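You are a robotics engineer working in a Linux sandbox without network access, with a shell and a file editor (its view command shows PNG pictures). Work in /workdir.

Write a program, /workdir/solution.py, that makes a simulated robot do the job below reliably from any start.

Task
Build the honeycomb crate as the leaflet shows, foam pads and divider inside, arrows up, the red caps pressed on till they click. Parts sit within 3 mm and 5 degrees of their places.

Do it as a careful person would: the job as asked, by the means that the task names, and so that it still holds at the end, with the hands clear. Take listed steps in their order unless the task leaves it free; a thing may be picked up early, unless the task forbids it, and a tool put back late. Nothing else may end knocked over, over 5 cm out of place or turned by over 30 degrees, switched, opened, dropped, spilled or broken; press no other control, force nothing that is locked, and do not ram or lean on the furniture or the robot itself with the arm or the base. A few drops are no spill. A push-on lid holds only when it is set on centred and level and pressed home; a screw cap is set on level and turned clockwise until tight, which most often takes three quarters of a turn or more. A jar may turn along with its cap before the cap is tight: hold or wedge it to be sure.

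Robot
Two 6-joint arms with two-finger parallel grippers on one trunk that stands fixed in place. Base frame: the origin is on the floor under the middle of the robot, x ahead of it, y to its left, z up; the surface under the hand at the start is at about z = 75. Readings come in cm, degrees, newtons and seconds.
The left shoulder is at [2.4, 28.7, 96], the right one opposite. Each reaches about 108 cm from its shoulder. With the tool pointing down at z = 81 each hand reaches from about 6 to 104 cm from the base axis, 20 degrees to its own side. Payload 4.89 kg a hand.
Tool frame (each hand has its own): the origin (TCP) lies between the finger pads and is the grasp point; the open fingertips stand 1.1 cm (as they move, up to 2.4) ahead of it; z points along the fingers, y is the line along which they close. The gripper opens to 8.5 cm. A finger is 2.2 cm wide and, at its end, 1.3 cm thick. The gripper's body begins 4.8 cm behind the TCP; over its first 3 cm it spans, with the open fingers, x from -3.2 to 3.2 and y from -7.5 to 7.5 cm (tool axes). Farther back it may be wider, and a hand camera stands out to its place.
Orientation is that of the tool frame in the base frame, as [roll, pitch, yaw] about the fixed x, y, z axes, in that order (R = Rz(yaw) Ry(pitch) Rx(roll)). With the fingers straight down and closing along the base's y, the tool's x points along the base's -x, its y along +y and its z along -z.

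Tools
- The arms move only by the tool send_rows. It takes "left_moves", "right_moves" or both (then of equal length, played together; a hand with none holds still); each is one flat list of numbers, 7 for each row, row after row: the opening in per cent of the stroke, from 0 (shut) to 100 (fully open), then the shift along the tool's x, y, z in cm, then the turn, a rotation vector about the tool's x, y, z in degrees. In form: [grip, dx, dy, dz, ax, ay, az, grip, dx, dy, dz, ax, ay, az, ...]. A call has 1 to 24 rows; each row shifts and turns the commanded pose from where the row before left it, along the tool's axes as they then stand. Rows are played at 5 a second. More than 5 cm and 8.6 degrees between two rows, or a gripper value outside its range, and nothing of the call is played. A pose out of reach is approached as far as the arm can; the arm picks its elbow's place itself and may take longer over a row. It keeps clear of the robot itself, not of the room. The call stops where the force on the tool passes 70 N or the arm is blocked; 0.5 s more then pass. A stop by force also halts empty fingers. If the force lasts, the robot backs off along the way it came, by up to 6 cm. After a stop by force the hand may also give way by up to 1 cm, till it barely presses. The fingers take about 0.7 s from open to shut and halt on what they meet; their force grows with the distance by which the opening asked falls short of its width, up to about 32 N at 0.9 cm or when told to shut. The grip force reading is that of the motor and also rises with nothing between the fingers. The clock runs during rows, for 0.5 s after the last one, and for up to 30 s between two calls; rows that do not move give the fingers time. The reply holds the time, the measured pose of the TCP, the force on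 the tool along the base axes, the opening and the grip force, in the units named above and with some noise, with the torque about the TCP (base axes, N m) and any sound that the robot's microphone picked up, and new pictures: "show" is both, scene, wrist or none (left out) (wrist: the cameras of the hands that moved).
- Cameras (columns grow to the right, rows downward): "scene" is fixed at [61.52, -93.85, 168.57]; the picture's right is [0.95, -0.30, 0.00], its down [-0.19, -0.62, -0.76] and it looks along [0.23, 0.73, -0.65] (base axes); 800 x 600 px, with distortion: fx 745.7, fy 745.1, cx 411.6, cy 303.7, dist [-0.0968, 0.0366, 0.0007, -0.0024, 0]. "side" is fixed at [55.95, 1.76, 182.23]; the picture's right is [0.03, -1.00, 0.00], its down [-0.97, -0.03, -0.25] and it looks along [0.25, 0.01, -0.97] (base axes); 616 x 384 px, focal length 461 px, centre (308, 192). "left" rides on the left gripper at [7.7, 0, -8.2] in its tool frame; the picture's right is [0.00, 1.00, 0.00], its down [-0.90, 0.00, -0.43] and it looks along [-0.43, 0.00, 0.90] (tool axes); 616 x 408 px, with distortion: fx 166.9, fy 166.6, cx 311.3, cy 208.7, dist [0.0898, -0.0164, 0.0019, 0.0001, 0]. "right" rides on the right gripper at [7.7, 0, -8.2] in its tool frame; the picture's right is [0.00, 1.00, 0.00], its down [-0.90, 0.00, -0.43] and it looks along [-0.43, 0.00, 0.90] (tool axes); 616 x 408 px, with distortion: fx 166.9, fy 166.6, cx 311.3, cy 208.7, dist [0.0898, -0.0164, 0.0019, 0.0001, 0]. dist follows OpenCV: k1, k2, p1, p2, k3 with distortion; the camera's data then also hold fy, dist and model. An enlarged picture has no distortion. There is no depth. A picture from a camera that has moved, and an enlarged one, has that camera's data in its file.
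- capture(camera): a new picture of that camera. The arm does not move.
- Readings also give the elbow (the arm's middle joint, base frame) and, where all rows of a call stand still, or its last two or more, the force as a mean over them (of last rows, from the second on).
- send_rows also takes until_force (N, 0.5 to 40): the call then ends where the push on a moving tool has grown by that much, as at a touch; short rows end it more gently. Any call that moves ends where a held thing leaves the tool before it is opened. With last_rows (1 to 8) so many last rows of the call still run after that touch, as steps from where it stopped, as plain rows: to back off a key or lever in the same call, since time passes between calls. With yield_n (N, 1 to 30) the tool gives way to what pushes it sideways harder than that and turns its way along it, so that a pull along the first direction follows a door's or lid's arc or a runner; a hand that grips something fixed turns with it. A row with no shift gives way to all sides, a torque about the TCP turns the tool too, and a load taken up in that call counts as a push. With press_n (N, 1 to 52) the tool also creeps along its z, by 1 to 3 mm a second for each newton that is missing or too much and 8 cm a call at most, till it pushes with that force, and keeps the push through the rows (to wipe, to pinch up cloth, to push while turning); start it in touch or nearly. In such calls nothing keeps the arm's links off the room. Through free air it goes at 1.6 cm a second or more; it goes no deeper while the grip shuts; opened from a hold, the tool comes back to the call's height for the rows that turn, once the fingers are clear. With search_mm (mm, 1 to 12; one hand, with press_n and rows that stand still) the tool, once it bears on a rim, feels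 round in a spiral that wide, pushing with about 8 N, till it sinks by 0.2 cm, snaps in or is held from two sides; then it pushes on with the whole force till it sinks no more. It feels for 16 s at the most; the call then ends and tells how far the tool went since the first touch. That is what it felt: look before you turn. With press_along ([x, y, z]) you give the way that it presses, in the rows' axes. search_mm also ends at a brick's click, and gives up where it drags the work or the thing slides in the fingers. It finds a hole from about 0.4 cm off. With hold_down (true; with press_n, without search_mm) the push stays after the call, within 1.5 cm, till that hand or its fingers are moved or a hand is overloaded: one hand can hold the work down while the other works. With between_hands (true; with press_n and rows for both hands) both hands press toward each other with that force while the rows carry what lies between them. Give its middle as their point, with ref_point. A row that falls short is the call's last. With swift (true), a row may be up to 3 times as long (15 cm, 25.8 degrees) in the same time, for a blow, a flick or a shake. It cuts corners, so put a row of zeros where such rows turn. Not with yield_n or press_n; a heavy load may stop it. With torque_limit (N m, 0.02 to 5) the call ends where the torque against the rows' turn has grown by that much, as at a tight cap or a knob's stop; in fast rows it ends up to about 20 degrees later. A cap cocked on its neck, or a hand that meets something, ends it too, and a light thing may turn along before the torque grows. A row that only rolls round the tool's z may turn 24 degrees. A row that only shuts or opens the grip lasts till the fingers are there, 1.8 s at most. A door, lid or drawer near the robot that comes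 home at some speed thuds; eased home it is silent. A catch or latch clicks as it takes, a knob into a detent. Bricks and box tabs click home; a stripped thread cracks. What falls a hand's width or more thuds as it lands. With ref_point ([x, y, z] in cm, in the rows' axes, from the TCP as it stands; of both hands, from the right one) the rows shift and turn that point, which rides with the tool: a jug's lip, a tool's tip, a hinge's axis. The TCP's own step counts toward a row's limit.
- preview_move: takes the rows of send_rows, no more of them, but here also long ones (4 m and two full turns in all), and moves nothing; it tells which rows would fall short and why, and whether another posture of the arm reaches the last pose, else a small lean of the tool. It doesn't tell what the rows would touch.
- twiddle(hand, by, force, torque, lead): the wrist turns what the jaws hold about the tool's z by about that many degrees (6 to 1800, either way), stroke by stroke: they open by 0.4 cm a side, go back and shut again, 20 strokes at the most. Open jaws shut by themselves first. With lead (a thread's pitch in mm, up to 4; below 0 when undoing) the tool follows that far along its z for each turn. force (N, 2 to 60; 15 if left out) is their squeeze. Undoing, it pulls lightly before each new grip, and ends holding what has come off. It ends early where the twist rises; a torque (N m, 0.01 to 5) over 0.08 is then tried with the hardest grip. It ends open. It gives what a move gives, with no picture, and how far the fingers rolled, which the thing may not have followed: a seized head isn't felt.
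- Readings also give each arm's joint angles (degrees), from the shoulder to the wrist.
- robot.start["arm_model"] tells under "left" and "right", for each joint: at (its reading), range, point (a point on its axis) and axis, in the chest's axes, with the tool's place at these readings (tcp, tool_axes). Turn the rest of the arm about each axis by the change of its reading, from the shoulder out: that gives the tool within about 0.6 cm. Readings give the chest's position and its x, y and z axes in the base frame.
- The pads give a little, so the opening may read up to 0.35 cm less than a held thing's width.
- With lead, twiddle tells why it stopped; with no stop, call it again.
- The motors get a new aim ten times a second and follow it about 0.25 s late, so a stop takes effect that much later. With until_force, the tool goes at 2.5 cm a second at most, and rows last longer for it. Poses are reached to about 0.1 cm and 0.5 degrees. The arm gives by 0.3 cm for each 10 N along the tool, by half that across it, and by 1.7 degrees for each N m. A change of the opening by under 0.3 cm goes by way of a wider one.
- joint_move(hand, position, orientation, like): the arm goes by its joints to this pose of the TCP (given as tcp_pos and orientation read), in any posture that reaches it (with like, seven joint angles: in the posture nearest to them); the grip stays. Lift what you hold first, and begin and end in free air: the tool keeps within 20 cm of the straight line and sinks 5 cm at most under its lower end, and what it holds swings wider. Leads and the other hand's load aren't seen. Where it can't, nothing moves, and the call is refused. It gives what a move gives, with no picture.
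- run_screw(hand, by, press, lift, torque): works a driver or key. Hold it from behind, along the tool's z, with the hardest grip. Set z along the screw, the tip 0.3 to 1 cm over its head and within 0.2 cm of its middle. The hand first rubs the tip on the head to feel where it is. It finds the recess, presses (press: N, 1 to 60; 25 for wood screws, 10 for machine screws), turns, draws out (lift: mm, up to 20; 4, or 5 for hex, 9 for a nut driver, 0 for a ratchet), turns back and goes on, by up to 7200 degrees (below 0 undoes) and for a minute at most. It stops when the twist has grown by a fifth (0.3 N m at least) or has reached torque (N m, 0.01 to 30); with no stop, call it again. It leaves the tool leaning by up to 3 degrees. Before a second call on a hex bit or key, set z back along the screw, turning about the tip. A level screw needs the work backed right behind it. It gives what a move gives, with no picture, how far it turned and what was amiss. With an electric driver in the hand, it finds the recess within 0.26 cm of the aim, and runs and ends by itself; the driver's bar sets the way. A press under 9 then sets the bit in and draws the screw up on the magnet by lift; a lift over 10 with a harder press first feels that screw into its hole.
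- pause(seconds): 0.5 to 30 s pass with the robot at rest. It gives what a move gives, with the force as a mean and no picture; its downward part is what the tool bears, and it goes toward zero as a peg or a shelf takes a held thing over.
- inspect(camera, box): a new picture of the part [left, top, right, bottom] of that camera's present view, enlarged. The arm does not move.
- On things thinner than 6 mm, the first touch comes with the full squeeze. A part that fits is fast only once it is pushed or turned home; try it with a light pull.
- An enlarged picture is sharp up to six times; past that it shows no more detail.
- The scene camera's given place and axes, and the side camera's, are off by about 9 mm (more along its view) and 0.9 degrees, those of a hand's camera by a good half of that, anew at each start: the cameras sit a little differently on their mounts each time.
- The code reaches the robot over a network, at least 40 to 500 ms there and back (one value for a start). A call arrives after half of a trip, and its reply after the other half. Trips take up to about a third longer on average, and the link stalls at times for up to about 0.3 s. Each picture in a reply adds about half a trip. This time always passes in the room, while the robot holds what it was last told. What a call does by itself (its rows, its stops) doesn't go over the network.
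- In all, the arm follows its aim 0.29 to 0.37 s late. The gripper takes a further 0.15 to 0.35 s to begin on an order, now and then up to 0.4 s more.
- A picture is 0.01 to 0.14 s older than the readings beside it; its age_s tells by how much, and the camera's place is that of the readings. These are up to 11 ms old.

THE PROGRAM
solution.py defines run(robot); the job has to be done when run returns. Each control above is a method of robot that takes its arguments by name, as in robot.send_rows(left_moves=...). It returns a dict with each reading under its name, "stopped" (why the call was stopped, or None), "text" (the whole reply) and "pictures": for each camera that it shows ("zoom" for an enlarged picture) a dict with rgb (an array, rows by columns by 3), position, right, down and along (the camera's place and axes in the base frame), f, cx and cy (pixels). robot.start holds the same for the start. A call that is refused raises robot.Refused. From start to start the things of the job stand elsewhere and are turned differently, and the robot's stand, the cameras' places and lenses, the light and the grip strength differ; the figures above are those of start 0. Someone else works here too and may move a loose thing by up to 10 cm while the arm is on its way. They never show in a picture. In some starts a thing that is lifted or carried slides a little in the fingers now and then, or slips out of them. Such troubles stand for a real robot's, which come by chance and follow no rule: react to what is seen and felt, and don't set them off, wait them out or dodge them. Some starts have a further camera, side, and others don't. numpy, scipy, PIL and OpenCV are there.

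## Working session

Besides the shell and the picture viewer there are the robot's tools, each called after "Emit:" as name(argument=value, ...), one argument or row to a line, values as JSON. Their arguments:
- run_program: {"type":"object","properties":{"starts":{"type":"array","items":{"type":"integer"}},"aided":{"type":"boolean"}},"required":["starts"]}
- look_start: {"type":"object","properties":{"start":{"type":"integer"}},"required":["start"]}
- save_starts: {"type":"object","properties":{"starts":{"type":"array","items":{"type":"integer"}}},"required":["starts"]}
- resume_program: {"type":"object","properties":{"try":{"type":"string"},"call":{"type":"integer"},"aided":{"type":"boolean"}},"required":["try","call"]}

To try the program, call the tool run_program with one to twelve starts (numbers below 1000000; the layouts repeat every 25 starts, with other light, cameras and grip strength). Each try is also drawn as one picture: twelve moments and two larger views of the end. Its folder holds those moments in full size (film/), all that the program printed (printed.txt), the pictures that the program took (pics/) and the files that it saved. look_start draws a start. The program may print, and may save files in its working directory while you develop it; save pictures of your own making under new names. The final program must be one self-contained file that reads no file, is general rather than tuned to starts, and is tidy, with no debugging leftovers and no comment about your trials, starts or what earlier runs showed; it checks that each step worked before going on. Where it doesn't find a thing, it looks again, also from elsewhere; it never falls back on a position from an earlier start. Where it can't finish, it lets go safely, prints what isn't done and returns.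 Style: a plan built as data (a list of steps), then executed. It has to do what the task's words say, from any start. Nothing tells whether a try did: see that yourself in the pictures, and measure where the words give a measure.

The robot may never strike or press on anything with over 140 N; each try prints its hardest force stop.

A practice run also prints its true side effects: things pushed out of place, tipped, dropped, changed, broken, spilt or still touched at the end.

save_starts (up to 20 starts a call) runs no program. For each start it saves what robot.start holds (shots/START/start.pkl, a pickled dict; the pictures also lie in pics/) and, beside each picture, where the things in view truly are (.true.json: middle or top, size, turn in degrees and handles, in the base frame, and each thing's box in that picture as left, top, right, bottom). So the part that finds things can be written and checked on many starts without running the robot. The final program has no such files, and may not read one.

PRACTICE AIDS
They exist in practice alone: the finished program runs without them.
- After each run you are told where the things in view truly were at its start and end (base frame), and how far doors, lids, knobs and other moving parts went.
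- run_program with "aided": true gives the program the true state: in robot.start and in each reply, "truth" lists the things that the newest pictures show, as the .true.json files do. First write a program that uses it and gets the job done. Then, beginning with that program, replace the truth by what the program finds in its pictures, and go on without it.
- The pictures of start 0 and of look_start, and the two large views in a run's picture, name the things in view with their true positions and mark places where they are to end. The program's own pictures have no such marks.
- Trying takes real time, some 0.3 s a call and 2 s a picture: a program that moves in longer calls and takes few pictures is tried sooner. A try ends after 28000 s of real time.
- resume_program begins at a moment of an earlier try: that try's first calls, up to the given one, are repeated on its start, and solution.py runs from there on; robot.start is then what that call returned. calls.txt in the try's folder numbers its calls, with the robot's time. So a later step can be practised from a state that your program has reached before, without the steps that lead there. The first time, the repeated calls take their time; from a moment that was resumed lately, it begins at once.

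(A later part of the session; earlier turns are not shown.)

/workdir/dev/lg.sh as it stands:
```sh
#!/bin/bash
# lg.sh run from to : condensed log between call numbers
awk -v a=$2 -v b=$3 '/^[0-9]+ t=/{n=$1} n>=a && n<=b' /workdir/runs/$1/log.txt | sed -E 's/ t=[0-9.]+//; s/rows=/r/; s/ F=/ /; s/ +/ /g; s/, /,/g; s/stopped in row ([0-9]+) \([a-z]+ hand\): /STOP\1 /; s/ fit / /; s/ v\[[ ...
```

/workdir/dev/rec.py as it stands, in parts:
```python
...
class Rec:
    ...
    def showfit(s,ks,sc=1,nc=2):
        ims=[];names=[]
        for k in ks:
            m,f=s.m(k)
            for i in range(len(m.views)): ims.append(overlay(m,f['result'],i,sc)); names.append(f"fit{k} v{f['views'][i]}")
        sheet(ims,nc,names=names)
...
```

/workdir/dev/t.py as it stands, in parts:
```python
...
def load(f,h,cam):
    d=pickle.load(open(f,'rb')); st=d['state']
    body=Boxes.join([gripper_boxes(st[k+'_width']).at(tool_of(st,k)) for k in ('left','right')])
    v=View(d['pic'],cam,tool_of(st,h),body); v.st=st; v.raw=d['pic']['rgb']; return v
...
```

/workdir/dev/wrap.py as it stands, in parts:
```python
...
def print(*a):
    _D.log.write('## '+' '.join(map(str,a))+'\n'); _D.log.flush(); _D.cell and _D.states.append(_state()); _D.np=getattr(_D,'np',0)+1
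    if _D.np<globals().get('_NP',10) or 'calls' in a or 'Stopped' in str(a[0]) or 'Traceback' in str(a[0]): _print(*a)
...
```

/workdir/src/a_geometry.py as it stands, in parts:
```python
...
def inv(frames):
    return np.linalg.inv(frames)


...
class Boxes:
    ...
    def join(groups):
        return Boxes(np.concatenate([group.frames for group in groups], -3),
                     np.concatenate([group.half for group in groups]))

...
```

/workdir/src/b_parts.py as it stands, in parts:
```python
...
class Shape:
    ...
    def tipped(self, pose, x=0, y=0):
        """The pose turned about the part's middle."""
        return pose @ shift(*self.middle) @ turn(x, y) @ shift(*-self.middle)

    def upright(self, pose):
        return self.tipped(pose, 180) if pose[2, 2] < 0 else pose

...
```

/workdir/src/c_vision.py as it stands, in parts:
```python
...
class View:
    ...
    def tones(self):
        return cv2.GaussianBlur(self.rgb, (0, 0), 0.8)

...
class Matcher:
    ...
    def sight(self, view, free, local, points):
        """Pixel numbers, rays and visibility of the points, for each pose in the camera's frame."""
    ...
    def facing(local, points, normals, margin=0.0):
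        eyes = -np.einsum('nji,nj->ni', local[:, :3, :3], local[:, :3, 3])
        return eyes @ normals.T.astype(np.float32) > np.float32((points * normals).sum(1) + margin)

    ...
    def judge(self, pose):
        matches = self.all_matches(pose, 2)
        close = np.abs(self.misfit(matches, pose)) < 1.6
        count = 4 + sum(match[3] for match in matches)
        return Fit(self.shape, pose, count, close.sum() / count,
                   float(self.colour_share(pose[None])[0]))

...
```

View /workdir/runs/024_start12/film.png

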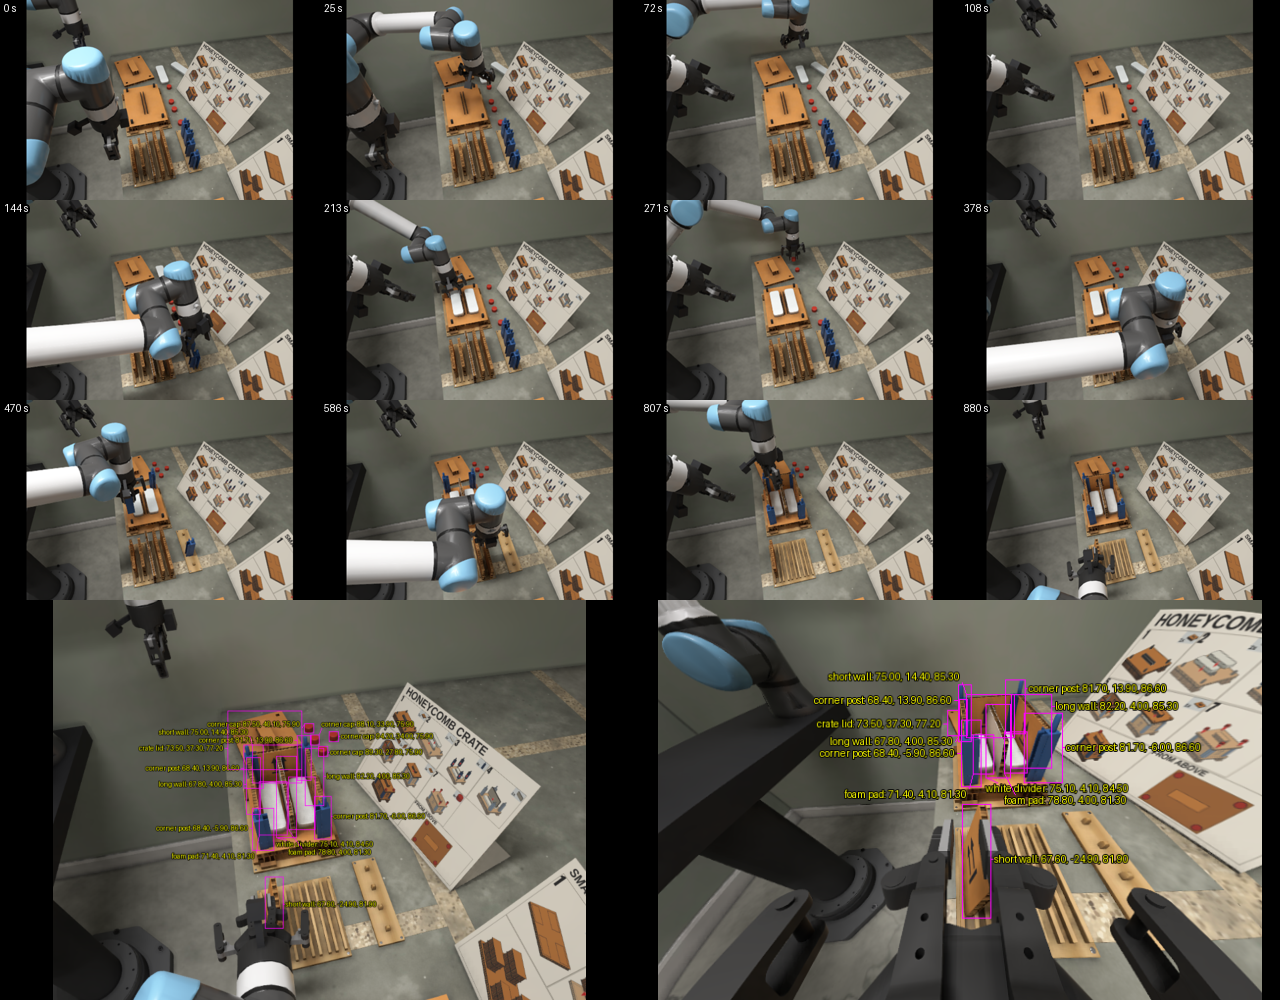

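```bash
cd /workdir; grep -n "^==\|^##\|SLID" runs/024_start12/log.txt | head -50; dev/lg.sh 024_start12 405 482 170
```

```text
1:== 0 find the base
35:== 1 find the parts
96:== 2 lay a foam pad
123:== 3 lay a foam pad
153:== 4 bring the caps within reach
192:   hold cap True 0.05 4.8 SLID
193:## the cap cannot be set down where it is to go; trying again
223:   hold cap True 0.21 5.7 SLID
262:== 5 set a corner post
294:== 6 set a corner post
328:== 7 set a corner post
358:== 8 set a corner post
391:== 9 stand the divider
419:== 10 look over the crate
448:== 11 slide in a long wall
480:== 12 slide in a long wall
514:== 13 look over the crate
547:== 14 slide in a short wall
589:== 15 slide in a short wall
595:## the short wall is not where it was; trying again
684:## there is no free way for the right hand; trying again
686:## there is no free way for the right hand; trying again
690:## there is no place to look from; trying again
691:## there is no place to look from; trying again
692:## there is no place to look from; trying again
693:## there is no place to look from; trying again
694:## Stopped: there is no place to look from. Not done: slide in a short wall; look over the crate; put on the lid; press on a cap; press on a cap; press on a cap; press on a cap; look over the crate
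696:## there is no free way for the right hand
697:## there is no free way for the right hand
698:## there is no free way for the right hand
699:## there is no free way for the right hand
700:## calls 482 pictures 127 cpu 83 clock 879.6 wall 560 threads 2
405 R r1 6 [72.77,14.64,100.38] [-179.6,8.9,-180.0] w=0.98 [ 0.2 -0.5 -0.4] 
406 R r1 6 [72.66,14.55,100.37] [-179.6,8.9,-180.0] w=0.98 [-0.1 -0.5 -0.1] 
407 R r1 6 [72.61,14.8,100.27] [-179.6,8.9,-180.0] w=0.98 [ 0.2 0.2 -0.4] 
408 R r1 6 [72.69,14.66,100.38] [-179.6,8.9,-180.0] w=0.98 [-0.3 -0.4 -0.9] 
409 R r2 6 [72.57,14.57,99.51] [-179.6,8.9,-180.0] w=0.98 [-0.3 0.1 0.2] 
410 R r1 6 [72.12,14.55,99.58] [-179.6,9.0,-180.0] w=0.98 [-0.2 0.6 -0.3] 
411 R r2 6 [72.2,14.45,98.74] [-179.7,8.9,-180.0] w=0.98 [-0.2 0.3 -0.3] 
412 R r2 12 [72.65,14.49,98.28] [-179.8,5.7,-180.0] w=0.98 [ 0.2 0.2 -1. ] 
413 R r7 12 [72.86,14.65,95.01] [-179.8,5.7,-180.0] w=0.98 [-0.2 -0.4 0.3] 
414 R r6 12 [72.79,14.55,92.26] [-179.8,5.7,-180.0] w=0.98 [ 0. 0.5 -0.2] 
415 R r6 12 [72.8,14.45,89.8] [-179.9,5.6,-180.0] w=0.98 [2.1 0.3 8.5] 
416 R r1 [72.79,14.46,89.81] [-179.8,5.7,180.0] w=1.97 [-0.8 0. 0.6] 
417 R r11 10 [72.89,14.62,94.37] [-179.4,5.6,-180.0] w=1.97 [0.6 0.2 0.1] 
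 fit246 short wall [ 75.02 14.48 80.24 0. 0. 179.96] e=0.91 c=0.86 err [ 0.02 0.08 -0.08] tilt 0.0/0
 fit247 short wall [ 75.01 14.51 80.28 -0.2 0.12 179.86] e=0.91 c=0.87 err [-0. 0.1 -0.05] tilt 0.2/0
 fit248 short wall [ 75.08 14.48 80.23 -0.08 0.47 -179.82] e=0.90 c=0.86 err [ 0.04 0.07 -0.1 ] tilt 0.5/0
== 15 slide in a short wall
420 R r20 [66.07,-31.81,97.61] [-179.7,-69.6,89.0] w=2.36 [ 0.4 -0.3 0.1] 
421 R r17 10 [66.37,-31.68,89.41] [-179.8,-69.6,89.2] w=2.36 [ 0.2 -0.5 0.2] 
 fit249 short wall [ 66.52 -23.98 85.69 180. 0. 90.11] e=0.84 c=0.88 err [ 0.12 0.62 -0.08] tilt 180.0/0
 fit250 short wall [ 66.38 -24.21 85.69 180. 0. 89.76] e=0.85 c=0.88 err [-0.02 0.39 -0.08] tilt 180.0/0
 fit251 short wall [ 66.52 -23.48 85.69 -180. 0. 90.2 ] e=0.92 c=0.93 err [ 0.12 1.12 -0.08] tilt 180.0/0
## the short wall is not where it was; trying again
423 R r14 [68.71,-28.23,94.89] [-179.7,0.0,119.7] w=8.52 [ 1.1 0.4 -0.2] 
425 R r24 [67.18,-27.51,95.29] [175.8,22.2,-101.4] w=8.52 [0.9 0.2 0.1] 
426 R r3 [66.85,-27.44,95.24] [179.8,23.5,-80.3] w=8.52 [ 0.1 -0.3 -0.6] 
428 R r11 [64.14,-26.35,95.22] [-179.8,23.7,-140.3] w=8.52 [-0.4 -0.5 0.5] 
430 R r24 [67.63,-22.54,95.11] [-179.6,24.5,80.1] w=8.52 [-0.1 1.1 0.2] 
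431 R r3 [68.12,-21.97,95.16] [-180.0,24.5,59.6] w=8.52 [ 0. -0.3 -1.6] 
 fit252 short wall [ 66.43 -24.59 85.54 -179.83 -0.16 89.92] e=0.86 c=0.96 err [ 0.01 0.02 -0.23] tilt 179.8/0
 fit253 short wall [ 76.15 -8. 80.04 10.41 0.49 179.52] e=0.57 c=0.58 err [ 9.71 17.5 4.14] tilt 10.4/0
433 R r14 [69.65,-27.47,97.36] [-179.5,0.3,139.8] w=8.52 [ 0.2 0.2 -0.8] 
435 R r20 [66.02,-27.14,97.38] [179.7,23.8,-100.3] w=8.52 [0. 0.1 0.3] 
437 R r24 [67.17,-24.03,97.49] [-169.6,-11.7,128.3] w=8.52 [-0.2 0.5 -0.3] 
438 R r11 [67.74,-22.22,97.56] [179.8,24.4,59.5] w=8.52 [ 0. -0.5 -1. ] 
 fit254 short wall [ 66.43 -24.64 85.54 -179.83 -0.16 90.18] e=0.89 c=0.95 err [ 0.01 -0.02 -0.23] tilt 179.8/0
 fit255 short wall [ 66.38 -24.62 85.38 179.5 0.03 90.12] e=0.87 c=0.95 err [ 0.02 -0.03 -0.39] tilt 179.5/0
 fit256 short wall [ 66.43 -24.64 85.54 -179.83 -0.16 90.16] e=0.89 c=0.95 err [ 0.01 -0.02 -0.23] tilt 179.8/0
440 R r24 [57.67,-16.59,110.08] [178.0,33.7,-163.1] w=8.52 [-0.3 0.7 -0.4] 
441 R r4 [55.58,-15.59,112.44] [-179.8,34.5,-135.1] w=8.52 [ 0.8 -0.8 -0.3] 
442 L r13 [75.69,3.7,101.59] [179.8,11.8,159.6] w=8.52 [0. 1.2 0.7] 
444 L r17 [76.7,6.71,101.83] [179.9,24.0,59.5] w=8.52 [ 1.3 -0.5 -0.1] 
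446 L r24 [71.1,-4.06,103.44] [179.8,1.7,-161.5] w=8.52 [0.8 0. 0.2] 
447 L r7 [71.77,-1.13,108.27] [-179.9,24.1,-120.3] w=8.52 [ 0.5 0.4 -0.3] 
448 L r3 10 [72.05,-1.36,106.87] [-179.9,24.1,-120.4] w=8.52 [0.1 0.5 0.5] 
 fit257 base [75.11 4.03 80.24 0. 0. 90.04] e=0.98 c=0.85 
 fit258 pad [78.83 4.03 80.24 0. 0. 89.62] e=0.92 c=0.94 err [ 0.03 0.03 -0.08] tilt 0.0/0
 fit259 pad [78.83 4.03 80.26 -0.1 -0.09 89.62] e=0.92 c=0.94 err [ 0.03 0.03 -0.07] tilt 0.1/0
 fit260 pad [78.82 4.03 80.26 0.16 -0.09 89.62] e=0.92 c=0.94 err [ 0.03 0.03 -0.06] tilt 0.2/0
 fit261 pad [71.4 4.12 80.24 0. 0. 90.89] e=0.94 c=0.94 err [ 0. 0.02 -0.08] tilt 0.0/0
 fit262 pad [71.39 4.12 80.24 0.91 -0.06 90.91] e=0.95 c=0.94 err [ 0. 0.02 -0.09] tilt 0.9/0
 fit263 pad [71.39 4.12 80.24 0.89 -0.1 90.92] e=0.95 c=0.94 err [ 0. 0.01 -0.09] tilt 0.9/0
 fit264 post [ 67.87 14.44 80.24 0. 0. -90.28] e=0.89 c=0.65 err [ 0.02 -0.01 -0.01] tilt 0.0/0
 fit265 post [ 67.87 14.44 80.3 -0.08 0.03 -90.13] e=0.89 c=0.57 err [ 0.02 -0.01 0.05] tilt 0.1/0
 fit266 post [ 67.88 14.46 80.3 -0.03 0.09 -90.64] e=0.92 c=0.54 err [ 0.02 -0. 0.05] tilt 0.1/0
 fit267 post [ 82.29 14.45 80.24 0. 0. -179.29] e=0.88 c=0.75 err [ 0.05 -0.01 -0.01] tilt 0.0/0
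 fit268 post [ 82.04 14.49 80.29 -0.24 -1.26 -179.31] e=0.88 c=0.67 err [-0.06 0.01 0.05] tilt 1.3/0
 fit269 post [ 82.03 14.45 80.29 -0.04 -1.29 -179.36] e=0.88 c=0.67 err [-0.07 -0.01 0.05] tilt 1.3/0
 fit270 post [67.93 -6.45 80.24 0. 0. 2.63] e=0.89 c=0.54 err [ 0.05 0.02 -0.01] tilt 0.0/0
 fit271 post [67.89 -6.46 80.27 -0.13 0.19 1.95] e=0.91 c=0.54 err [0.04 0.02 0.01] tilt 0.2/0
 fit272 post [67.9 -6.46 80.25 -0.1 0.14 2.42] e=0.89 c=0.54 err [0.04 0.03 0. ] tilt 0.2/0
 fit273 post [82.33 -6.45 80.24 0. 0. 94.04] e=0.92 c=0.71 err [ 0.04 0.06 -0.01] tilt 0.0/0
 fit274 post [82.35 -6.44 80.26 -0.16 -0.01 93.84] e=0.93 c=0.72 err [0.05 0.07 0.01] tilt 0.2/0
 fit275 post [82.24 -6.39 80.27 0.32 -0.21 88.56] e=0.88 c=0.71 err [0.04 0.15 0.02] tilt 0.4/0
 fit276 divider [75.18 4.18 80.24 0. 0. 89.95] e=0.87 c=0.79 err [ 0.08 0.08 -0.01] tilt 0.0/0
 fit277 divider [75.09 4.21 80.15 0.39 -0.94 89.75] e=0.95 c=0.78 err [ 0.02 0.04 -0.1 ] tilt 1.0/0
 fit278 divider [75.09 4.21 80.15 0.38 -0.93 89.75] e=0.95 c=0.78 err [ 0.02 0.04 -0.1 ] tilt 1.0/0
 fit279 long wall [82.18 4.01 80.24 0. 0. 89.96] e=0.98 c=0.89 err [-0.02 0.01 -0.08] tilt 0.0/0
 fit280 long wall [82.26 4. 80.15 -0.14 0.14 89.73] e=0.98 c=0.91 err [ 0.04 0.01 -0.17] tilt 0.2/0
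 fit281 long wall [82.26 4. 80.15 -0.14 0.14 89.73] e=0.98 c=0.91 err [ 0.05 0.01 -0.17] tilt 0.2/0
 fit282 long wall [67.93 4.01 80.24 0. 0. 90.13] e=0.98 c=0.97 err [ 0.13 0.01 -0.08] tilt 0.0/0
 fit283 long wall [67.89 4.03 80.21 0.33 -0.21 90.04] e=0.97 c=0.95 err [ 0.12 0.02 -0.11] tilt 0.4/0
 fit284 long wall [67.89 3.98 80.1 -0.29 -0.2 89.96] e=0.99 c=0.97 err [ 0.07 -0.04 -0.23] tilt 0.4/0
 fit285 short wall [ 75.02 14.4 80.24 0. 0. 179.92] e=0.95 c=0.94 err [ 0.02 -0. -0.08] tilt 0.0/0
 fit286 short wall [ 74.99 14.42 80.2 -0.08 -0.2 -179.98] e=0.97 c=0.94 err [ 0.01 0.02 -0.13] tilt 0.2/0
 fit287 short wall [ 74.99 14.42 80.2 -0.08 -0.2 -179.98] e=0.97 c=0.94 err [ 0.01 0.02 -0.13] tilt 0.2/0
450 L r17 [55.83,23.8,112.88] [179.6,35.3,134.6] w=8.52 [ 0.7 -0.2 -1.1] 
451 R r24 [66.47,-30.83,90.98] [-178.1,-69.6,88.0] w=2.37 [ 0.6 -0.4 -0.6] 
452 R r4 10 [66.48,-30.62,89.36] [-178.4,-69.6,88.3] w=2.37 [ 0.5 0.2 -0.1] 
 fit288 short wall [ 66.39 -24.46 85.54 -179.83 -0.16 89.98] e=0.86 c=0.88 err [-0.03 0.16 -0.23] tilt 179.8/0
 fit289 short wall [ 66.39 -24.57 85.54 -179.83 -0.16 89.93] e=0.86 c=0.88 err [-0.03 0.05 -0.23] tilt 179.8/0
 fit290 short wall [ 66.41 -23.26 85.54 -179.84 -0.16 90.99] e=0.89 c=0.87 err [-0. 1.36 -0.23] tilt 179.8/0
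454 R r1 6 [66.38,-30.49,89.37] [-178.4,-69.6,88.3] w=2.37 [ 0.4 0. -0.8] 
455 R r16 6 [66.2,-30.42,81.78] [-178.4,-69.6,88.3] w=2.37 [-0.1 0.2 -0.2] 
456 R r1 6 [66.42,-30.46,81.38] [-178.4,-69.6,88.3] w=2.37 [0.5 0. 0.5] 
457 R r1 [66.41,-30.46,81.39] [-178.4,-69.6,88.3] w=1.02 [-0.6 0.9 -0.1] 
458 R r6 20 [66.48,-30.3,84.29] [-178.4,-69.5,87.8] w=1.02 [ 0. -0.8 -0.4] 
459 R r17 [66.49,-23.55,94.94] [-179.7,20.4,89.7] w=1.02 [ 0. -0.4 0.2] 
460 R r6 10 [66.38,-23.73,92.03] [-179.5,20.3,89.7] w=1.02 [ 0.3 0. -0.3] 
 fit291 short wall [ 66.45 -19.68 85.9 -129.6 89.21 140.12] e=0.76 c=0.89 err [ 0.12 -0.36 -0.24] tilt 90.5/90
 fit292 short wall [ 66.46 -19.54 85.89 -125.35 89.29 144.18] e=0.78 c=0.95 err [ 0.12 -0.21 -0.24] tilt 90.4/90
 fit293 short wall [ 66.43 -19.54 85.93 -151.23 89.53 118.3 ] e=0.77 c=0.95 err [ 0.09 -0.21 -0.2 ] tilt 90.4/90
 hold short wall True 0.16 0.7 
463 R r4 6 [66.39,-23.74,90.07] [-179.9,20.9,89.6] w=1.02 [ 0.4 -0.7 -0.3] 
464 R r1 6 [66.34,-23.62,90.09] [-179.9,20.9,89.6] w=1.02 [ 0.4 -0.4 -0.4] 
465 R r3 6 [66.3,-23.8,88.78] [179.9,20.9,89.6] w=1.02 [ 1.6 -0.6 -0.6] 
466 R r3 12 [66.34,-23.64,87.91] [-179.9,21.3,89.3] w=1.02 [ 1.8 -1.6 6.8] 
467 R r1 [66.33,-23.63,87.92] [-179.9,21.3,89.4] w=1.95 [ 0.5 -0.9 0.2] 
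468 R r10 10 [66.27,-23.59,92.68] [-179.6,21.6,89.1] w=1.95 [-0.5 -0.2 -0.6] 
 fit294 short wall [ 66.32 -19.44 81.89 89.7 90. 0. ] e=0.74 c=0.95 err [ 0.04 -0.02 -0.01] tilt 90.0/90
 fit295 short wall [ 66.48 -19.5 81.79 102.56 89.47 11.88] e=0.81 c=0.95 err [ 0.12 -0.07 -0.12] tilt 90.1/90
 fit296 short wall [ 66.48 -19.48 81.81 117.52 89.54 26.71] e=0.82 c=0.95 err [ 0.11 -0.05 -0.11] tilt 90.2/90
471 R r16 [66.42,-29.26,92.18] [-179.2,-69.5,88.8] w=1.95 [0.9 0.1 0.3] 
 fit297 short wall [ 66.49 -19.13 81.89 91.03 90. 0. ] e=0.91 c=0.77 err [ 0.1 0.3 -0.01] tilt 90.0/90
 fit298 short wall [ 66.49 -19.13 81.89 91.03 90. 0. ] e=0.91 c=0.77 err [ 0.1 0.3 -0.01] tilt 90.0/90
 fit299 short wall [ 66.5 -19.13 80.7 90. 89.64 -1.03] e=0.90 c=0.85 err [ 0.11 0.3 -1.2 ] tilt 90.0/90
473 R r1 6 [66.28,-28.96,92.07] [-179.0,-69.5,87.7] w=1.95 [-0.1 -1.3 0. ] 
474 R r14 6 [66.37,-29.0,85.32] [-179.0,-69.5,87.7] w=1.95 [0. 0.2 0.1] 
475 R r1 6 [66.29,-28.96,85.22] [-179.0,-69.5,87.7] w=1.95 [ 0.3 0.3 -0.7] 
476 R r1 [66.31,-28.97,85.23] [-179.6,-69.4,88.3] w=1.01 [ 1.2 -0.3 0.3] 
477 R r6 20 [66.33,-28.85,88.22] [-178.0,-69.0,86.2] w=1.01 [-0.8 0.5 -0.2] 
## there is no free way for the R hand; trying again
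478 R r6 20 [66.22,-28.9,91.25] [-177.6,-68.6,85.3] w=1.01 [-0.1 -0.6 0.5] 
## there is no free way for the R hand; trying again
479 R r24 4 [66.33,-28.96,86.54] [-177.7,-68.8,85.4] w=1.01 [ 0.1 -0.3 1. ] STOP11 the force on the tool changed by as much as was asked; the commanded pose now lies on t
480 R r1 [66.33,-28.95,86.56] [-176.1,-68.3,83.9] w=1.96 [-0.8 -0.3 0.1] 
481 R r14 10 [66.46,-29.05,93.6] [-174.7,-67.8,82.6] w=1.96 [0.3 0.3 0.2] 
## there is no place to look from; trying again
## there is no place to look from; trying again
## there is no place to look from; trying again
## there is no place to look from; trying again
## Stopped: there is no place to look from. Not done: slide in a short wall; look over the crate; put on the lid; press on a cap; press on a cap; press on a cap; press on
482 L r11 [51.93,31.84,108.03] [-179.8,0.4,180.0] w=8.52 [ 0.1 -0.4 0.1] 
## there is no free way for the R hand
## there is no free way for the R hand
## there is no free way for the R hand
## there is no free way for the R hand
## calls 482 pictures 127 cpu 83 clock 879.6 wall 560 threads 2
```

```bash
cd /workdir; grep -n "short wall" runs/024_start12/log.txt | head -20 | cut -c1-170; sed -n 589,612p runs/024_start12/log.txt | grep fit | cut -c1-150; cat > /tmp/a.py <<'E'
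exec(open('/workdir/dev/rec.py').read())
R=Rec('024_start12')
R.showfit([252],nc=2)
E
python3 /tmp/a.py
```

```text
92:   fit51 discover short wall v[22, 23, 24, 25] [ 66.44 -24.5   85.69 180.     0.    89.86] e=0.90 c=0.95 err [ 0.04 -0.   -0.08] tilt 180.0/0
93:   fit52 discover short wall v[22, 23, 24, 25] [ 66.44 -24.5   75.74   0.     0.    89.86] e=0.95 c=0.93 err [ 0.04 -0.   -0.08] tilt 0.0/0
94:   fit53 discover short wall v[22, 23, 24, 25] [ 69.68 -24.49  75.74   0.     0.    89.73] e=0.96 c=0.95 err [-0.02  0.01 -0.08] tilt 0.0/0
95:   fit54 discover short wall v[22, 23, 24, 25] [ 69.68 -24.49  75.74   0.     0.    89.75] e=0.96 c=0.95 err [-0.02  0.01 -0.08] tilt 0.0/0
547:== 14 slide in a short wall
551:   fit239 fit short wall v[105] [ 69.8  -24.89  75.74   0.     0.    90.03] e=0.83 c=0.80 err [ 0.1  -0.39 -0.08] tilt 0.0/0
552:   fit240 fit short wall v[105] [ 69.8  -24.89  75.74   0.     0.    90.03] e=0.83 c=0.80 err [ 0.1  -0.39 -0.08] tilt 0.0/0
553:   fit241 fit short wall v[105] [ 69.8  -24.89  75.74   0.     0.    90.03] e=0.83 c=0.80 err [ 0.1  -0.39 -0.08] tilt 0.0/0
567:   fit243 fit short wall v[106, 107] [ 74.59  14.38  92.13   0.63  -1.05 179.13] e=0.89 c=0.93 err [-0.01  0.03 -0.09] tilt 1.2/1
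568:   fit244 fit short wall v[106, 107] [ 74.6   14.38  92.13   0.63  -0.97 179.14] e=0.90 c=0.93 err [-0.02  0.03 -0.09] tilt 1.2/1
569:   fit245 fit short wall v[106, 107] [ 74.58  14.38  92.13   0.63  -0.97 179.18] e=0.90 c=0.90 err [-0.04  0.04 -0.09] tilt 1.2/1
570:   hold short wall True 0.51 1.0 
586:   fit246 fit short wall v[108, 109] [ 75.02  14.48  80.24   0.     0.   179.96] e=0.91 c=0.86 err [ 0.02  0.08 -0.08] tilt 0.0/0
587:   fit247 fit short wall v[108, 109] [ 75.01  14.51  80.28  -0.2    0.12 179.86] e=0.91 c=0.87 err [-0.    0.1  -0.05] tilt 0.2/0
588:   fit248 fit short wall v[108, 109] [  75.08   14.48   80.23   -0.08    0.47 -179.82] e=0.90 c=0.86 err [ 0.04  0.07 -0.1 ] tilt 0.5/0
589:== 15 slide in a short wall
592:   fit249 fit short wall v[110] [ 66.52 -23.98  85.69 180.     0.    90.11] e=0.84 c=0.88 err [ 0.12  0.62 -0.08] tilt 180.0/0
593:   fit250 fit short wall v[110] [ 66.38 -24.21  85.69 180.     0.    89.76] e=0.85 c=0.88 err [-0.02  0.39 -0.08] tilt 180.0/0
594:   fit251 fit short wall v[110] [  66.52  -23.48   85.69 -180.      0.     90.2 ] e=0.92 c=0.93 err [ 0.12  1.12 -0.08] tilt 180.0/0
595:## the short wall is not where it was; trying again
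   fit249 fit short wall v[110] [ 66.52 -23.98  85.69 180.     0.    90.11] e=0.84 c=0.88 err [ 0.12  0.62 -0.08] tilt 180.0/0
   fit250 fit short wall v[110] [ 66.38 -24.21  85.69 180.     0.    89.76] e=0.85 c=0.88 err [-0.02  0.39 -0.08] tilt 180.0/0
   fit251 fit short wall v[110] [  66.52  -23.48   85.69 -180.      0.     90.2 ] e=0.92 c=0.93 err [ 0.12  1.12 -0.08] tilt 180.0/0
   fit252 fit short wall v[111, 112, 113, 114] [  66.43  -24.59   85.54 -179.83   -0.16   89.92] e=0.86 c=0.96 err [ 0.01  0.02 -0.23] tilt 179.8/0
   fit253 fit short wall v[111, 112, 113, 114] [ 76.15  -8.    80.04  10.41   0.49 179.52] e=0.57 c=0.58 err [ 9.71 17.5   4.14] tilt 10.4/0
   fit254 fit short wall v[115, 116, 117] [  66.43  -24.64   85.54 -179.83   -0.16   90.18] e=0.89 c=0.95 err [ 0.01 -0.02 -0.23] tilt 179.8/0
   fit255 fit short wall v[115, 116, 117] [ 66.38 -24.62  85.38 179.5    0.03  90.12] e=0.87 c=0.95 err [ 0.02 -0.03 -0.39] tilt 179.5/0
   fit256 fit short wall v[115, 116, 117] [  66.43  -24.64   85.54 -179.83   -0.16   90.16] e=0.89 c=0.95 err [ 0.01 -0.02 -0.23] tilt 179.8/0
```

View /tmp/m2.png

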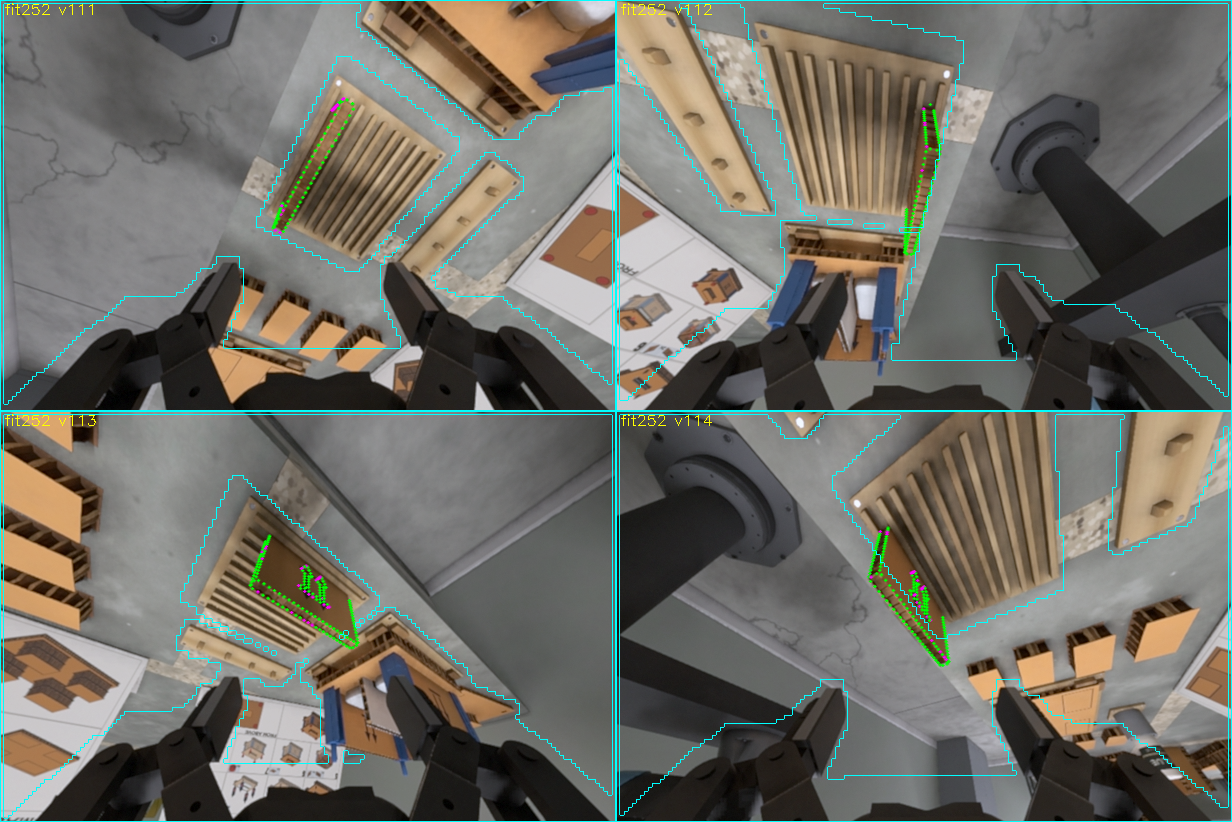

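```bash
cd /workdir; sed -n 183,200p runs/024_start12/log.txt | cut -c1-170; echo; grep -h -B2 "hold cap" runs/024_start8/log.txt runs/022_start3/log.txt | grep -v "^--" | sed -E 's/ +/ /g; s/ v\[[0-9, ]*\]//' | cut -c1-150; grep -h "hold" runs/024_*/log.txt | grep -v cap | tr -s ' ' | tr '\n' ';'; python3 -c "
import pickle;s=pickle.load(open('shots/0/start.pkl','rb'));print(s['arm_model']['left']['range'])"
```

```text
136 t=261.9 left rows=1 6 p=[89.69, 5.73, 77.58] o=[-180.0, -4.7, 29.9] w=4.63 F=[ 0.5  0.  -0.3]  
137 t=262.8 left rows=1 6 p=[89.76, 5.59, 77.71] o=[-180.0, -4.7, 29.8] w=4.63 F=[-0.6  0.4  0.5]  
138 t=263.6 left rows=1 6 p=[89.68, 5.61, 77.49] o=[-180.0, -4.7, 29.8] w=4.63 F=[0.  0.9 1.1]  
139 t=265.5 left rows=1  p=[89.68, 5.61, 77.5] o=[-180.0, -4.7, 29.8] w=2.76 F=[ 0.6 -0.4  0.2]  
140 t=267.4 left rows=6 20 p=[89.63, 5.63, 80.57] o=[-180.0, -4.7, 29.8] w=2.76 F=[-0.4  0.5  0.4]  
141 t=270.9 left rows=14  p=[87.05, 39.79, 81.56] o=[-180.0, -4.8, 90.1] w=2.76 F=[ 0.  -1.   0.8]  
142 t=272.4 left rows=4 10 p=[87.26, 39.87, 79.86] o=[180.0, -4.9, 90.0] w=2.76 F=[ 0.1 -0.4  0.4]  
   fit84 fit cap v[45, 46] [87.31 40.06 77.3   2.   -4.15 61.04] e=0.85 c=0.89 err [ 0.   -0.02 -0.1 ] tilt 4.6/0
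   fit85 fit cap v[45, 46] [87.3  40.05 77.3   2.41 -3.87 61.97] e=0.84 c=0.89 err [ 0.   -0.02 -0.11] tilt 4.6/0
   hold cap True 0.05 4.8 SLID
## the cap cannot be set down where it is to go; trying again
145 t=275.4 left rows=10 4 p=[87.42, 39.93, 77.49] o=[180.0, -4.8, 90.0] w=2.76 F=[0.2 0.  0.6] stopped in row 7 (left hand): the force on the tool changed by as much as 
146 t=276.7 left rows=1  p=[87.51, 39.91, 77.47] o=[180.0, -4.8, 90.0] w=4.63 F=[ 0.1  0.1 -0.2]  
147 t=278.9 left rows=8 10 p=[87.39, 39.87, 81.38] o=[180.0, -4.8, 90.0] w=4.63 F=[ 0.5  0.4 -0.4]  
148 t=281.2 left rows=7  p=[88.38, 35.71, 94.07] o=[-179.8, -0.1, 100.1] w=8.52 F=[-0.1 -1.2 -0.3]  
150 t=286.8 left rows=24  p=[87.12, 36.95, 94.47] o=[176.0, 22.4, -120.6] w=8.52 F=[ 0.4 -0.7 -0.5]  
151 t=288.1 left rows=3  p=[86.86, 37.08, 94.55] o=[-179.8, 24.0, -99.8] w=8.52 F=[-0.5  0.1 -0.8]  
153 t=291.1 left rows=11  p=[84.67, 39.07, 94.43] o=[179.7, 24.1, -160.2] w=8.52 F=[-1.   0.   0.2]  

 fit84 fit cap [87.2 37.86 76.51 3.3 3.22 0.51] e=0.52 c=0.75 err [0.05 0.11 0.3 ] tilt 4.6/3
 fit85 fit cap [87.3 37.79 76.14 2.53 5.42 0.84] e=0.87 c=0.88 err [ 0.19 0.05 -0.06] tilt 6.0/3
 hold cap True 1.25 6.0 SLID
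 fit86 fit cap [ 87.38 40.11 77.69 1.68 -2.38 120.83] e=0.90 c=0.93 err [ 0.02 0.09 -0.11] tilt 2.9/4
 fit87 fit cap [ 87.38 40.11 77.69 1.77 -2.59 117.84] e=0.89 c=0.90 err [ 0.02 0.08 -0.11] tilt 3.1/4
 hold cap True 0.02 3.5 
 fit93 fit cap [ 88.15 27.94 77.62 4.35 -0.34 -29.32] e=0.79 c=0.81 err [-0.09 -0.02 0.02] tilt 4.4/0
 fit94 fit cap [ 88.12 27.95 77.43 -3.04 -2.41 -31.48] e=0.79 c=0.89 err [-0.08 0.11 -0.17] tilt 3.9/0
 hold cap True 0.17 4.4 SLID
 fit100 fit cap [90.18 34.02 77.5 -0.59 1.7 -0.63] e=0.84 c=0.89 err [ 0.11 0.03 -0.1 ] tilt 1.8/1
 fit101 fit cap [90.19 34.02 77.49 -0.26 1.72 -0.79] e=0.84 c=0.89 err [ 0.11 0.03 -0.11] tilt 1.7/1
 hold cap True 0.16 2.0 
 fit107 fit cap [95.22 26.9 77.55 -1.65 0.52 0.61] e=0.84 c=0.91 err [ 0.13 0.03 -0.06] tilt 1.7/0
 fit108 fit cap [95.2 26.92 77.56 -0.08 1.38 -0.64] e=0.83 c=0.91 err [ 0.12 0.02 -0.04] tilt 1.4/0
 hold cap True 0.11 2.0 
 fit336 fit cap [ 67.93 14.39 95.55 0.08 2.78 -30.58] e=0.86 c=0.81 err [-0.03 -0.03 -0.05] tilt 2.8/0
 fit337 fit cap [ 67.99 14.36 95.53 0.29 -0.2 -30.88] e=0.90 c=0.79 err [-0.02 -0.05 -0.07] tilt 0.4/0
 hold cap True 0.07 1.3 
 fit344 fit cap [82.29 14.55 95.44 -0.6 2.92 -1.01] e=0.84 c=0.87 err [ 0.03 0.06 -0.06] tilt 3.0/0
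 fit345 fit cap [82.29 14.55 95.44 -0.82 2.8 -1.59] e=0.82 c=0.87 err [ 0.03 0.06 -0.06] tilt 2.9/0
 hold cap True 0.06 3.3 
 fit352 fit cap [ 67.79 -6.68 95.54 2.86 3.51 118.82] e=0.79 c=0.72 err [ 0.01 -0.01 0.04] tilt 4.5/0
 fit353 fit cap [ 67.8 -6.69 95.54 2.8 3.94 117.95] e=0.79 c=0.72 err [ 0.01 -0.01 0.03] tilt 4.8/0
 hold cap True 0.08 4.7 SLID
 fit360 fit cap [82.28 -6.38 95.48 -1.56 2.53 -1.96] e=0.88 c=0.88 err [ 0.02 0.04 -0.02] tilt 3.0/0
 fit361 fit cap [82.27 -6.38 95.49 -0.93 2.53 -1.8 ] e=0.86 c=0.90 err [ 0.01 0.03 -0.02] tilt 2.7/0
 hold cap True 0.04 3.3 
 hold pad True 0.10 0.4 ; hold pad True 0.24 2.5 ; hold post True 0.09 0.9 ; hold post True 0.05 0.6 ; hold post True 0.07 1.2 ; hold post True 0.07 0.4 ; hold divider True 0.45 0.6 ; hold long wall True 0.15 0.6 ; hold long wall True 0.16 0.3 ; hold short wall True 0.51 1.0 ; hold short wall True 0.16 0.7 ; hold pad True 0.04 2.0 ; hold pad True 0.12 0.3 ; hold post True 0.03 0.7 ; hold post True 0.05 0.3 ; hold post True 0.33 1.0 ; hold post True 0.51 0.7 ; hold divider True 0.27 0.6 ; hold divider True 0.28 1.0 ; hold long wall True 0.81 4.2 SLID; hold long wall True 0.09 0.6 ; hold short wall True 0.07 0.3 ; hold short wall True 0.02 0.5 ; hold short wall True 0.31 1.1 ; hold short wall True 9.94 179.9 SLID; hold short wall True 0.30 1.3 ; hold short wall True 0.62 0.5 ; hold lid True 0.13 0.5 ;[[-170.0, 170.0], [-95.0, 112.0], [0.0, 0.0], [2.0, 164.0], [-66.0, 273.0], [-170.0, 170.0], [-175.0, 175.0]]
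```

```bash
cd /workdir; cat > /tmp/a.py <<'E'
exec(open('/workdir/dev/rec.py').read())
ink=[(x,y,z) for y in (.5,-.5) for x,z in [(1.1,7.45),(-1.1,7.45),(0,3.06),(1.85,3.06),(-1.85,3.06)]]
ink=np.array(ink); N=np.c_[0*ink[:,0],2*ink[:,1],0*ink[:,0]]
def contrast(m,pose):
    sh=m.shape; fl=sh.tipped(pose,180); out=[]
    vals=[]
    for p in (pose,fl):
        tot=[];
        for v,free in zip(m.views,m.depths):
            local=(inv(v.pose)@p)[None].astype(np.float32)
            pix,_,seen=m.sight(v,free,local,ink)
            seen&=m.facing(local,ink,N,0.25*np.linalg.norm(local[0,:3,3]))
            tot.append(np.log(v.tones[...,0].take(pix[seen])+.02))
        vals.append(tot)
    d=[(b.mean()-a.mean(),min(len(a),len(b))) for a,b in zip(*vals) if len(a) and len(b)]
    return d
for run in ['024_start12','024_start8','022_start3','022_start1']:
    R=Rec(run); seen=set()
    for k,f in enumerate(R.r['fits']):
        if 'wall' in f['shape'] and f['edges']>.75 and abs(f['result'][2,2])>.9 and (f['kind']=='discover' or len(f['views'])>2 and f['result'][1,3]<-15) and (tuple(f['views']),round(f['result'][0,3])) not in seen:
            seen.add((tuple(f['views']),round(f['result'][0,3])))
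            m,f=R.m(k); p=m.shape.upright(f['result']); a,b=m.judge(p),m.judge(m.shape.tipped(p,180))
            print(run[4:],k,f['shape'][:5],round(p[0,3]),f'{a.edges:.2f}/{a.count} {b.edges:.2f}/{b.count}',' '.join(f'{c:.2f}x{n}' for c,n in contrast(m,p)))
E
python3 /tmp/a.py
```

```text
start12 45 long  80 0.86/838 0.86/838 0.55x5 -0.07x5
start12 47 long  76 0.87/778 0.84/778 0.36x5 0.06x5
start12 51 short 66 0.95/644 0.90/764 0.34x5
start12 53 short 70 0.96/492 0.91/550 0.82x2 0.47x2
start12 252 short 66 0.91/527 0.86/527 0.51x5
start12 254 short 66 0.92/308 0.89/368 
start8 40 long  80 0.88/838 0.85/838 0.46x5
start8 42 long  76 0.90/717 0.87/777 0.45x5
start8 46 short 66 0.90/644 0.86/764 0.34x5 0.51x5
start8 48 short 70 0.93/472 0.91/471 0.87x2 0.50x2
start3 38 long  80 0.86/860 0.84/860 0.16x5 0.17x5 0.59x5
start3 40 long  76 0.84/740 0.82/860 0.34x5
start3 48 long  76 0.92/532 0.91/590 
start3 56 short 70 0.91/449 0.83/442 0.38x2 0.56x4
start3 60 short 66 0.89/331 0.88/328 
start3 201 long  76 0.94/752 0.89/752 0.38x5 0.32x5
start3 205 long  76 0.95/408 0.90/408 0.43x5
start3 288 short 66 0.93/453 0.90/453 0.69x5
start3 289 short 67 0.93/453 0.90/453 0.69x5
start3 292 short 66 0.87/376 0.81/436 
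start1 41 long  76 0.94/718 0.92/778 0.17x5
start1 43 long  80 0.97/568 0.96/569 0.60x2
start1 47 short 66 0.88/666 0.85/786 0.13x5 0.41x5
start1 49 short 70 0.94/552 0.89/549 0.30x5 0.61x2 0.43x2
start1 275 long  76 0.98/690 0.92/750 0.54x5 0.64x5
start1 279 long  76 0.98/395 0.95/515 
```

```bash
cd /workdir; awk '/^== 15/,/^== 16/' runs/024_start8/log.txt | grep -v "rows=1 6" | sed -E 's/ t=[0-9.]+//; s/rows=/r/; s/ F=/ /; s/ +/ /g; s/, /,/g; s/ v\[[0-9,]*\]//' | cut -c1-130 | grep -v "^[0-9]* right r[0-9]* \(6\|12\)" | head -70
```

```text
== 15 slide in a short wall
452 right r19 p=[65.98,-31.6,95.71] o=[179.6,-70.1,89.9] w=2.39 [ 0. 0.5 -0.2] 
453 right r13 10 p=[66.61,-31.75,89.59] o=[179.7,-70.1,90.0] w=2.39 [ 0. 0.2 -0.2] 
 fit266 fit short wall [ 66.43 -24.59 85.76 180. 0. 90.02] e=0.82 c=0.88 err [ 0.03 -0.09 -0.01] tilt 180.0/0
 fit267 fit short wall [ 66.47 -24.59 85.76 180. 0. 89.62] e=0.81 c=0.88 err [ 0.07 -0.09 -0.01] tilt 180.0/0
 fit268 fit short wall [ 66.48 -24.21 85.76 180. 0. 89.57] e=0.86 c=0.88 err [ 0.08 0.29 -0.01] tilt 180.0/0
459 right r1 p=[66.46,-31.78,84.14] o=[179.6,-70.1,90.1] w=1.0 [0.6 0.4 0.4] 
460 right r6 20 p=[66.59,-31.9,87.17] o=[179.6,-70.0,90.1] w=1.0 [-0.5 0.1 -0.1] 
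461 right r17 p=[66.7,-21.16,97.86] o=[180.0,19.8,89.6] w=1.0 [-0.8 0.3 -1.1] 
462 right r10 10 p=[66.4,-21.19,93.29] o=[180.0,19.8,89.6] w=1.0 [ 0.3 0.1 -0.3] 
 fit269 fit short wall [ 66.4 -19.66 85.8 -26.26 89.13 -116.36] e=0.85 c=0.91 err [ 0.09 -0.13 -0.13] tilt 89.2/90
 fit270 fit short wall [ 66.4 -19.66 85.79 -28.34 89.16 -118.45] e=0.83 c=0.91 err [ 0.09 -0.14 -0.14] tilt 89.3/90
 fit271 fit short wall [ 66.4 -19.66 85.8 -27.99 89.11 -118.09] e=0.85 c=0.91 err [ 0.09 -0.13 -0.13] tilt 89.2/90
 hold short wall True 0.31 1.1 
469 right r6 20 p=[66.46,-21.18,93.69] o=[179.5,18.8,88.9] w=1.0 [-0.1 -0.1 -0.3] 
 fit272 fit short wall [ 66.52 -19.51 86.25 -135.66 89.84 133.78] e=0.81 c=0.82 err [ 0.07 -0.08 -0.06] tilt 90.1/89
 fit273 fit short wall [ 66.52 -19.5 86.25 -130.95 89.84 138.48] e=0.81 c=0.82 err [ 0.07 -0.08 -0.06] tilt 90.1/89
 fit274 fit short wall [ 66.52 -19.5 86.25 -132.08 89.84 137.34] e=0.81 c=0.82 err [ 0.07 -0.08 -0.06] tilt 90.1/89
 hold short wall True 9.94 179.9 SLID
472 right r24 p=[66.49,-26.08,96.47] o=[171.8,-0.4,-135.6] w=1.0 [-0.4 -0.9 0.3] 
473 right r7 p=[66.51,-27.77,96.47] o=[179.2,19.0,-90.5] w=1.0 [ 0.3 0.2 -0.2] 
474 right r6 10 p=[66.44,-27.7,93.42] o=[179.2,19.0,-90.5] w=1.0 [-0.8 0.8 -1.1] 
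 fit275 fit short wall [ 66.31 -19.1 85.98 -18.72 88.78 -108.59] e=0.94 c=0.95 err [-0.07 0.32 -0.01] tilt 88.8/89
 fit276 fit short wall [ 66.32 -19.11 85.98 -17.23 88.74 -107.12] e=0.94 c=0.95 err [-0.07 0.31 -0.01] tilt 88.8/89
 fit277 fit short wall [ 66.31 -19.1 85.99 -17.8 88.78 -107.67] e=0.94 c=0.95 err [-0.07 0.32 -0.01] tilt 88.8/89
 hold short wall True 0.30 1.3 
484 right r1 p=[66.56,-28.31,89.25] o=[179.5,20.5,-90.3] w=2.0 [-0.5 0.1 0.6] 
485 right r8 10 p=[66.68,-28.33,92.23] o=[179.5,20.5,-90.4] w=2.0 [ 0. -0.3 -0.1] 
 fit278 fit short wall [ 66.47 -19.56 81.96 90.17 90. 0. ] e=0.90 c=0.93 err [-0.04 0.27 0.06] tilt 90.0/90
 fit279 fit short wall [ 66.48 -19.63 81.73 14.71 88.31 -75.28] e=0.94 c=0.93 err [-0.02 0.2 -0.03] tilt 88.4/90
 fit280 fit short wall [ 66.59 -19.84 81.66 17.96 88.51 -72.58] e=0.91 c=0.95 err [ 0.04 -0.02 -0.12] tilt 88.6/90
488 right r24 p=[66.47,-29.48,93.69] o=[138.6,-60.1,147.7] w=2.0 [0. 0.2 0. ] 
489 right r4 p=[66.36,-29.73,93.68] o=[-179.5,-70.0,89.7] w=2.0 [-0.6 0.5 0.4] 
490 right r3 10 p=[66.45,-29.79,92.19] o=[-179.6,-70.1,89.8] w=2.0 [-1.1 0.1 0. ] 
 fit281 fit short wall [ 66.63 -19.14 81.96 90.63 90. 0. ] e=0.71 c=0.77 err [0.08 0.68 0.06] tilt 90.0/90
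 fit282 fit short wall [ 66.63 -19.14 81.96 90.65 90. 0. ] e=0.70 c=0.77 err [0.08 0.69 0.06] tilt 90.0/90
 fit283 fit short wall [ 66.5 -19.14 81.38 -90. 88.75 179.37] e=0.81 c=0.79 err [-0.06 0.69 -0.52] tilt 90.0/90
495 right r1 p=[66.57,-29.33,85.25] o=[-179.5,-70.0,89.3] w=1.01 [ 0.3 -0.4 0.2] 
496 right r6 20 p=[66.7,-29.44,88.21] o=[-179.7,-70.0,89.9] w=1.01 [-0.2 -0.5 -0.6] 
497 right r21 p=[71.63,-6.38,109.03] o=[-179.9,20.0,-179.5] w=1.01 [ 0.4 -0.6 -0.3] 
498 right r13 10 p=[71.76,-6.28,102.99] o=[-179.9,20.0,-179.6] w=1.01 [-0.5 0.4 0.3] 
 fit284 fit base [75.03 4.18 80.31 0. 0. 90.05] e=0.97 c=0.80 
 fit285 fit short wall [75.04 -6.26 93.42 -0.42 0.4 0.53] e=0.93 c=0.87 err [ 0.08 -0.02 -0.1 ] tilt 0.6/0
 fit286 fit short wall [75.04 -6.25 93.43 -0.33 0.41 0.57] e=0.94 c=0.87 err [ 0.07 -0.02 -0.1 ] tilt 0.5/0
 fit287 fit short wall [75.08 -6.32 93.43 -0.33 0.41 -0.08] e=0.92 c=0.84 err [ 0.12 -0.09 -0.1 ] tilt 0.5/0
 hold short wall True 0.62 0.5 
509 right r1 p=[71.7,-6.33,89.82] o=[179.7,20.3,-179.8] w=2.0 [-0.2 0.9 0.1] 
510 right r11 10 p=[71.59,-6.37,94.42] o=[179.7,20.3,-179.3] w=2.0 [ 0.4 -0.7 -0.1] 
 fit288 fit short wall [75.07 -6.3 80.31 0. 0. -0.04] e=0.81 c=0.75 err [ 0.07 0. -0.01] tilt 0.0/0
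 fit289 fit short wall [75.02 -6.35 80.17 -0.38 0.51 -0.06] e=0.94 c=0.79 err [ 0.07 -0.02 -0.16] tilt 0.6/0
 fit290 fit short wall [75.02 -6.35 80.17 -0.38 0.52 -0.06] e=0.93 c=0.79 err [ 0.07 -0.02 -0.16] tilt 0.6/0
== 16 look over the crate
```

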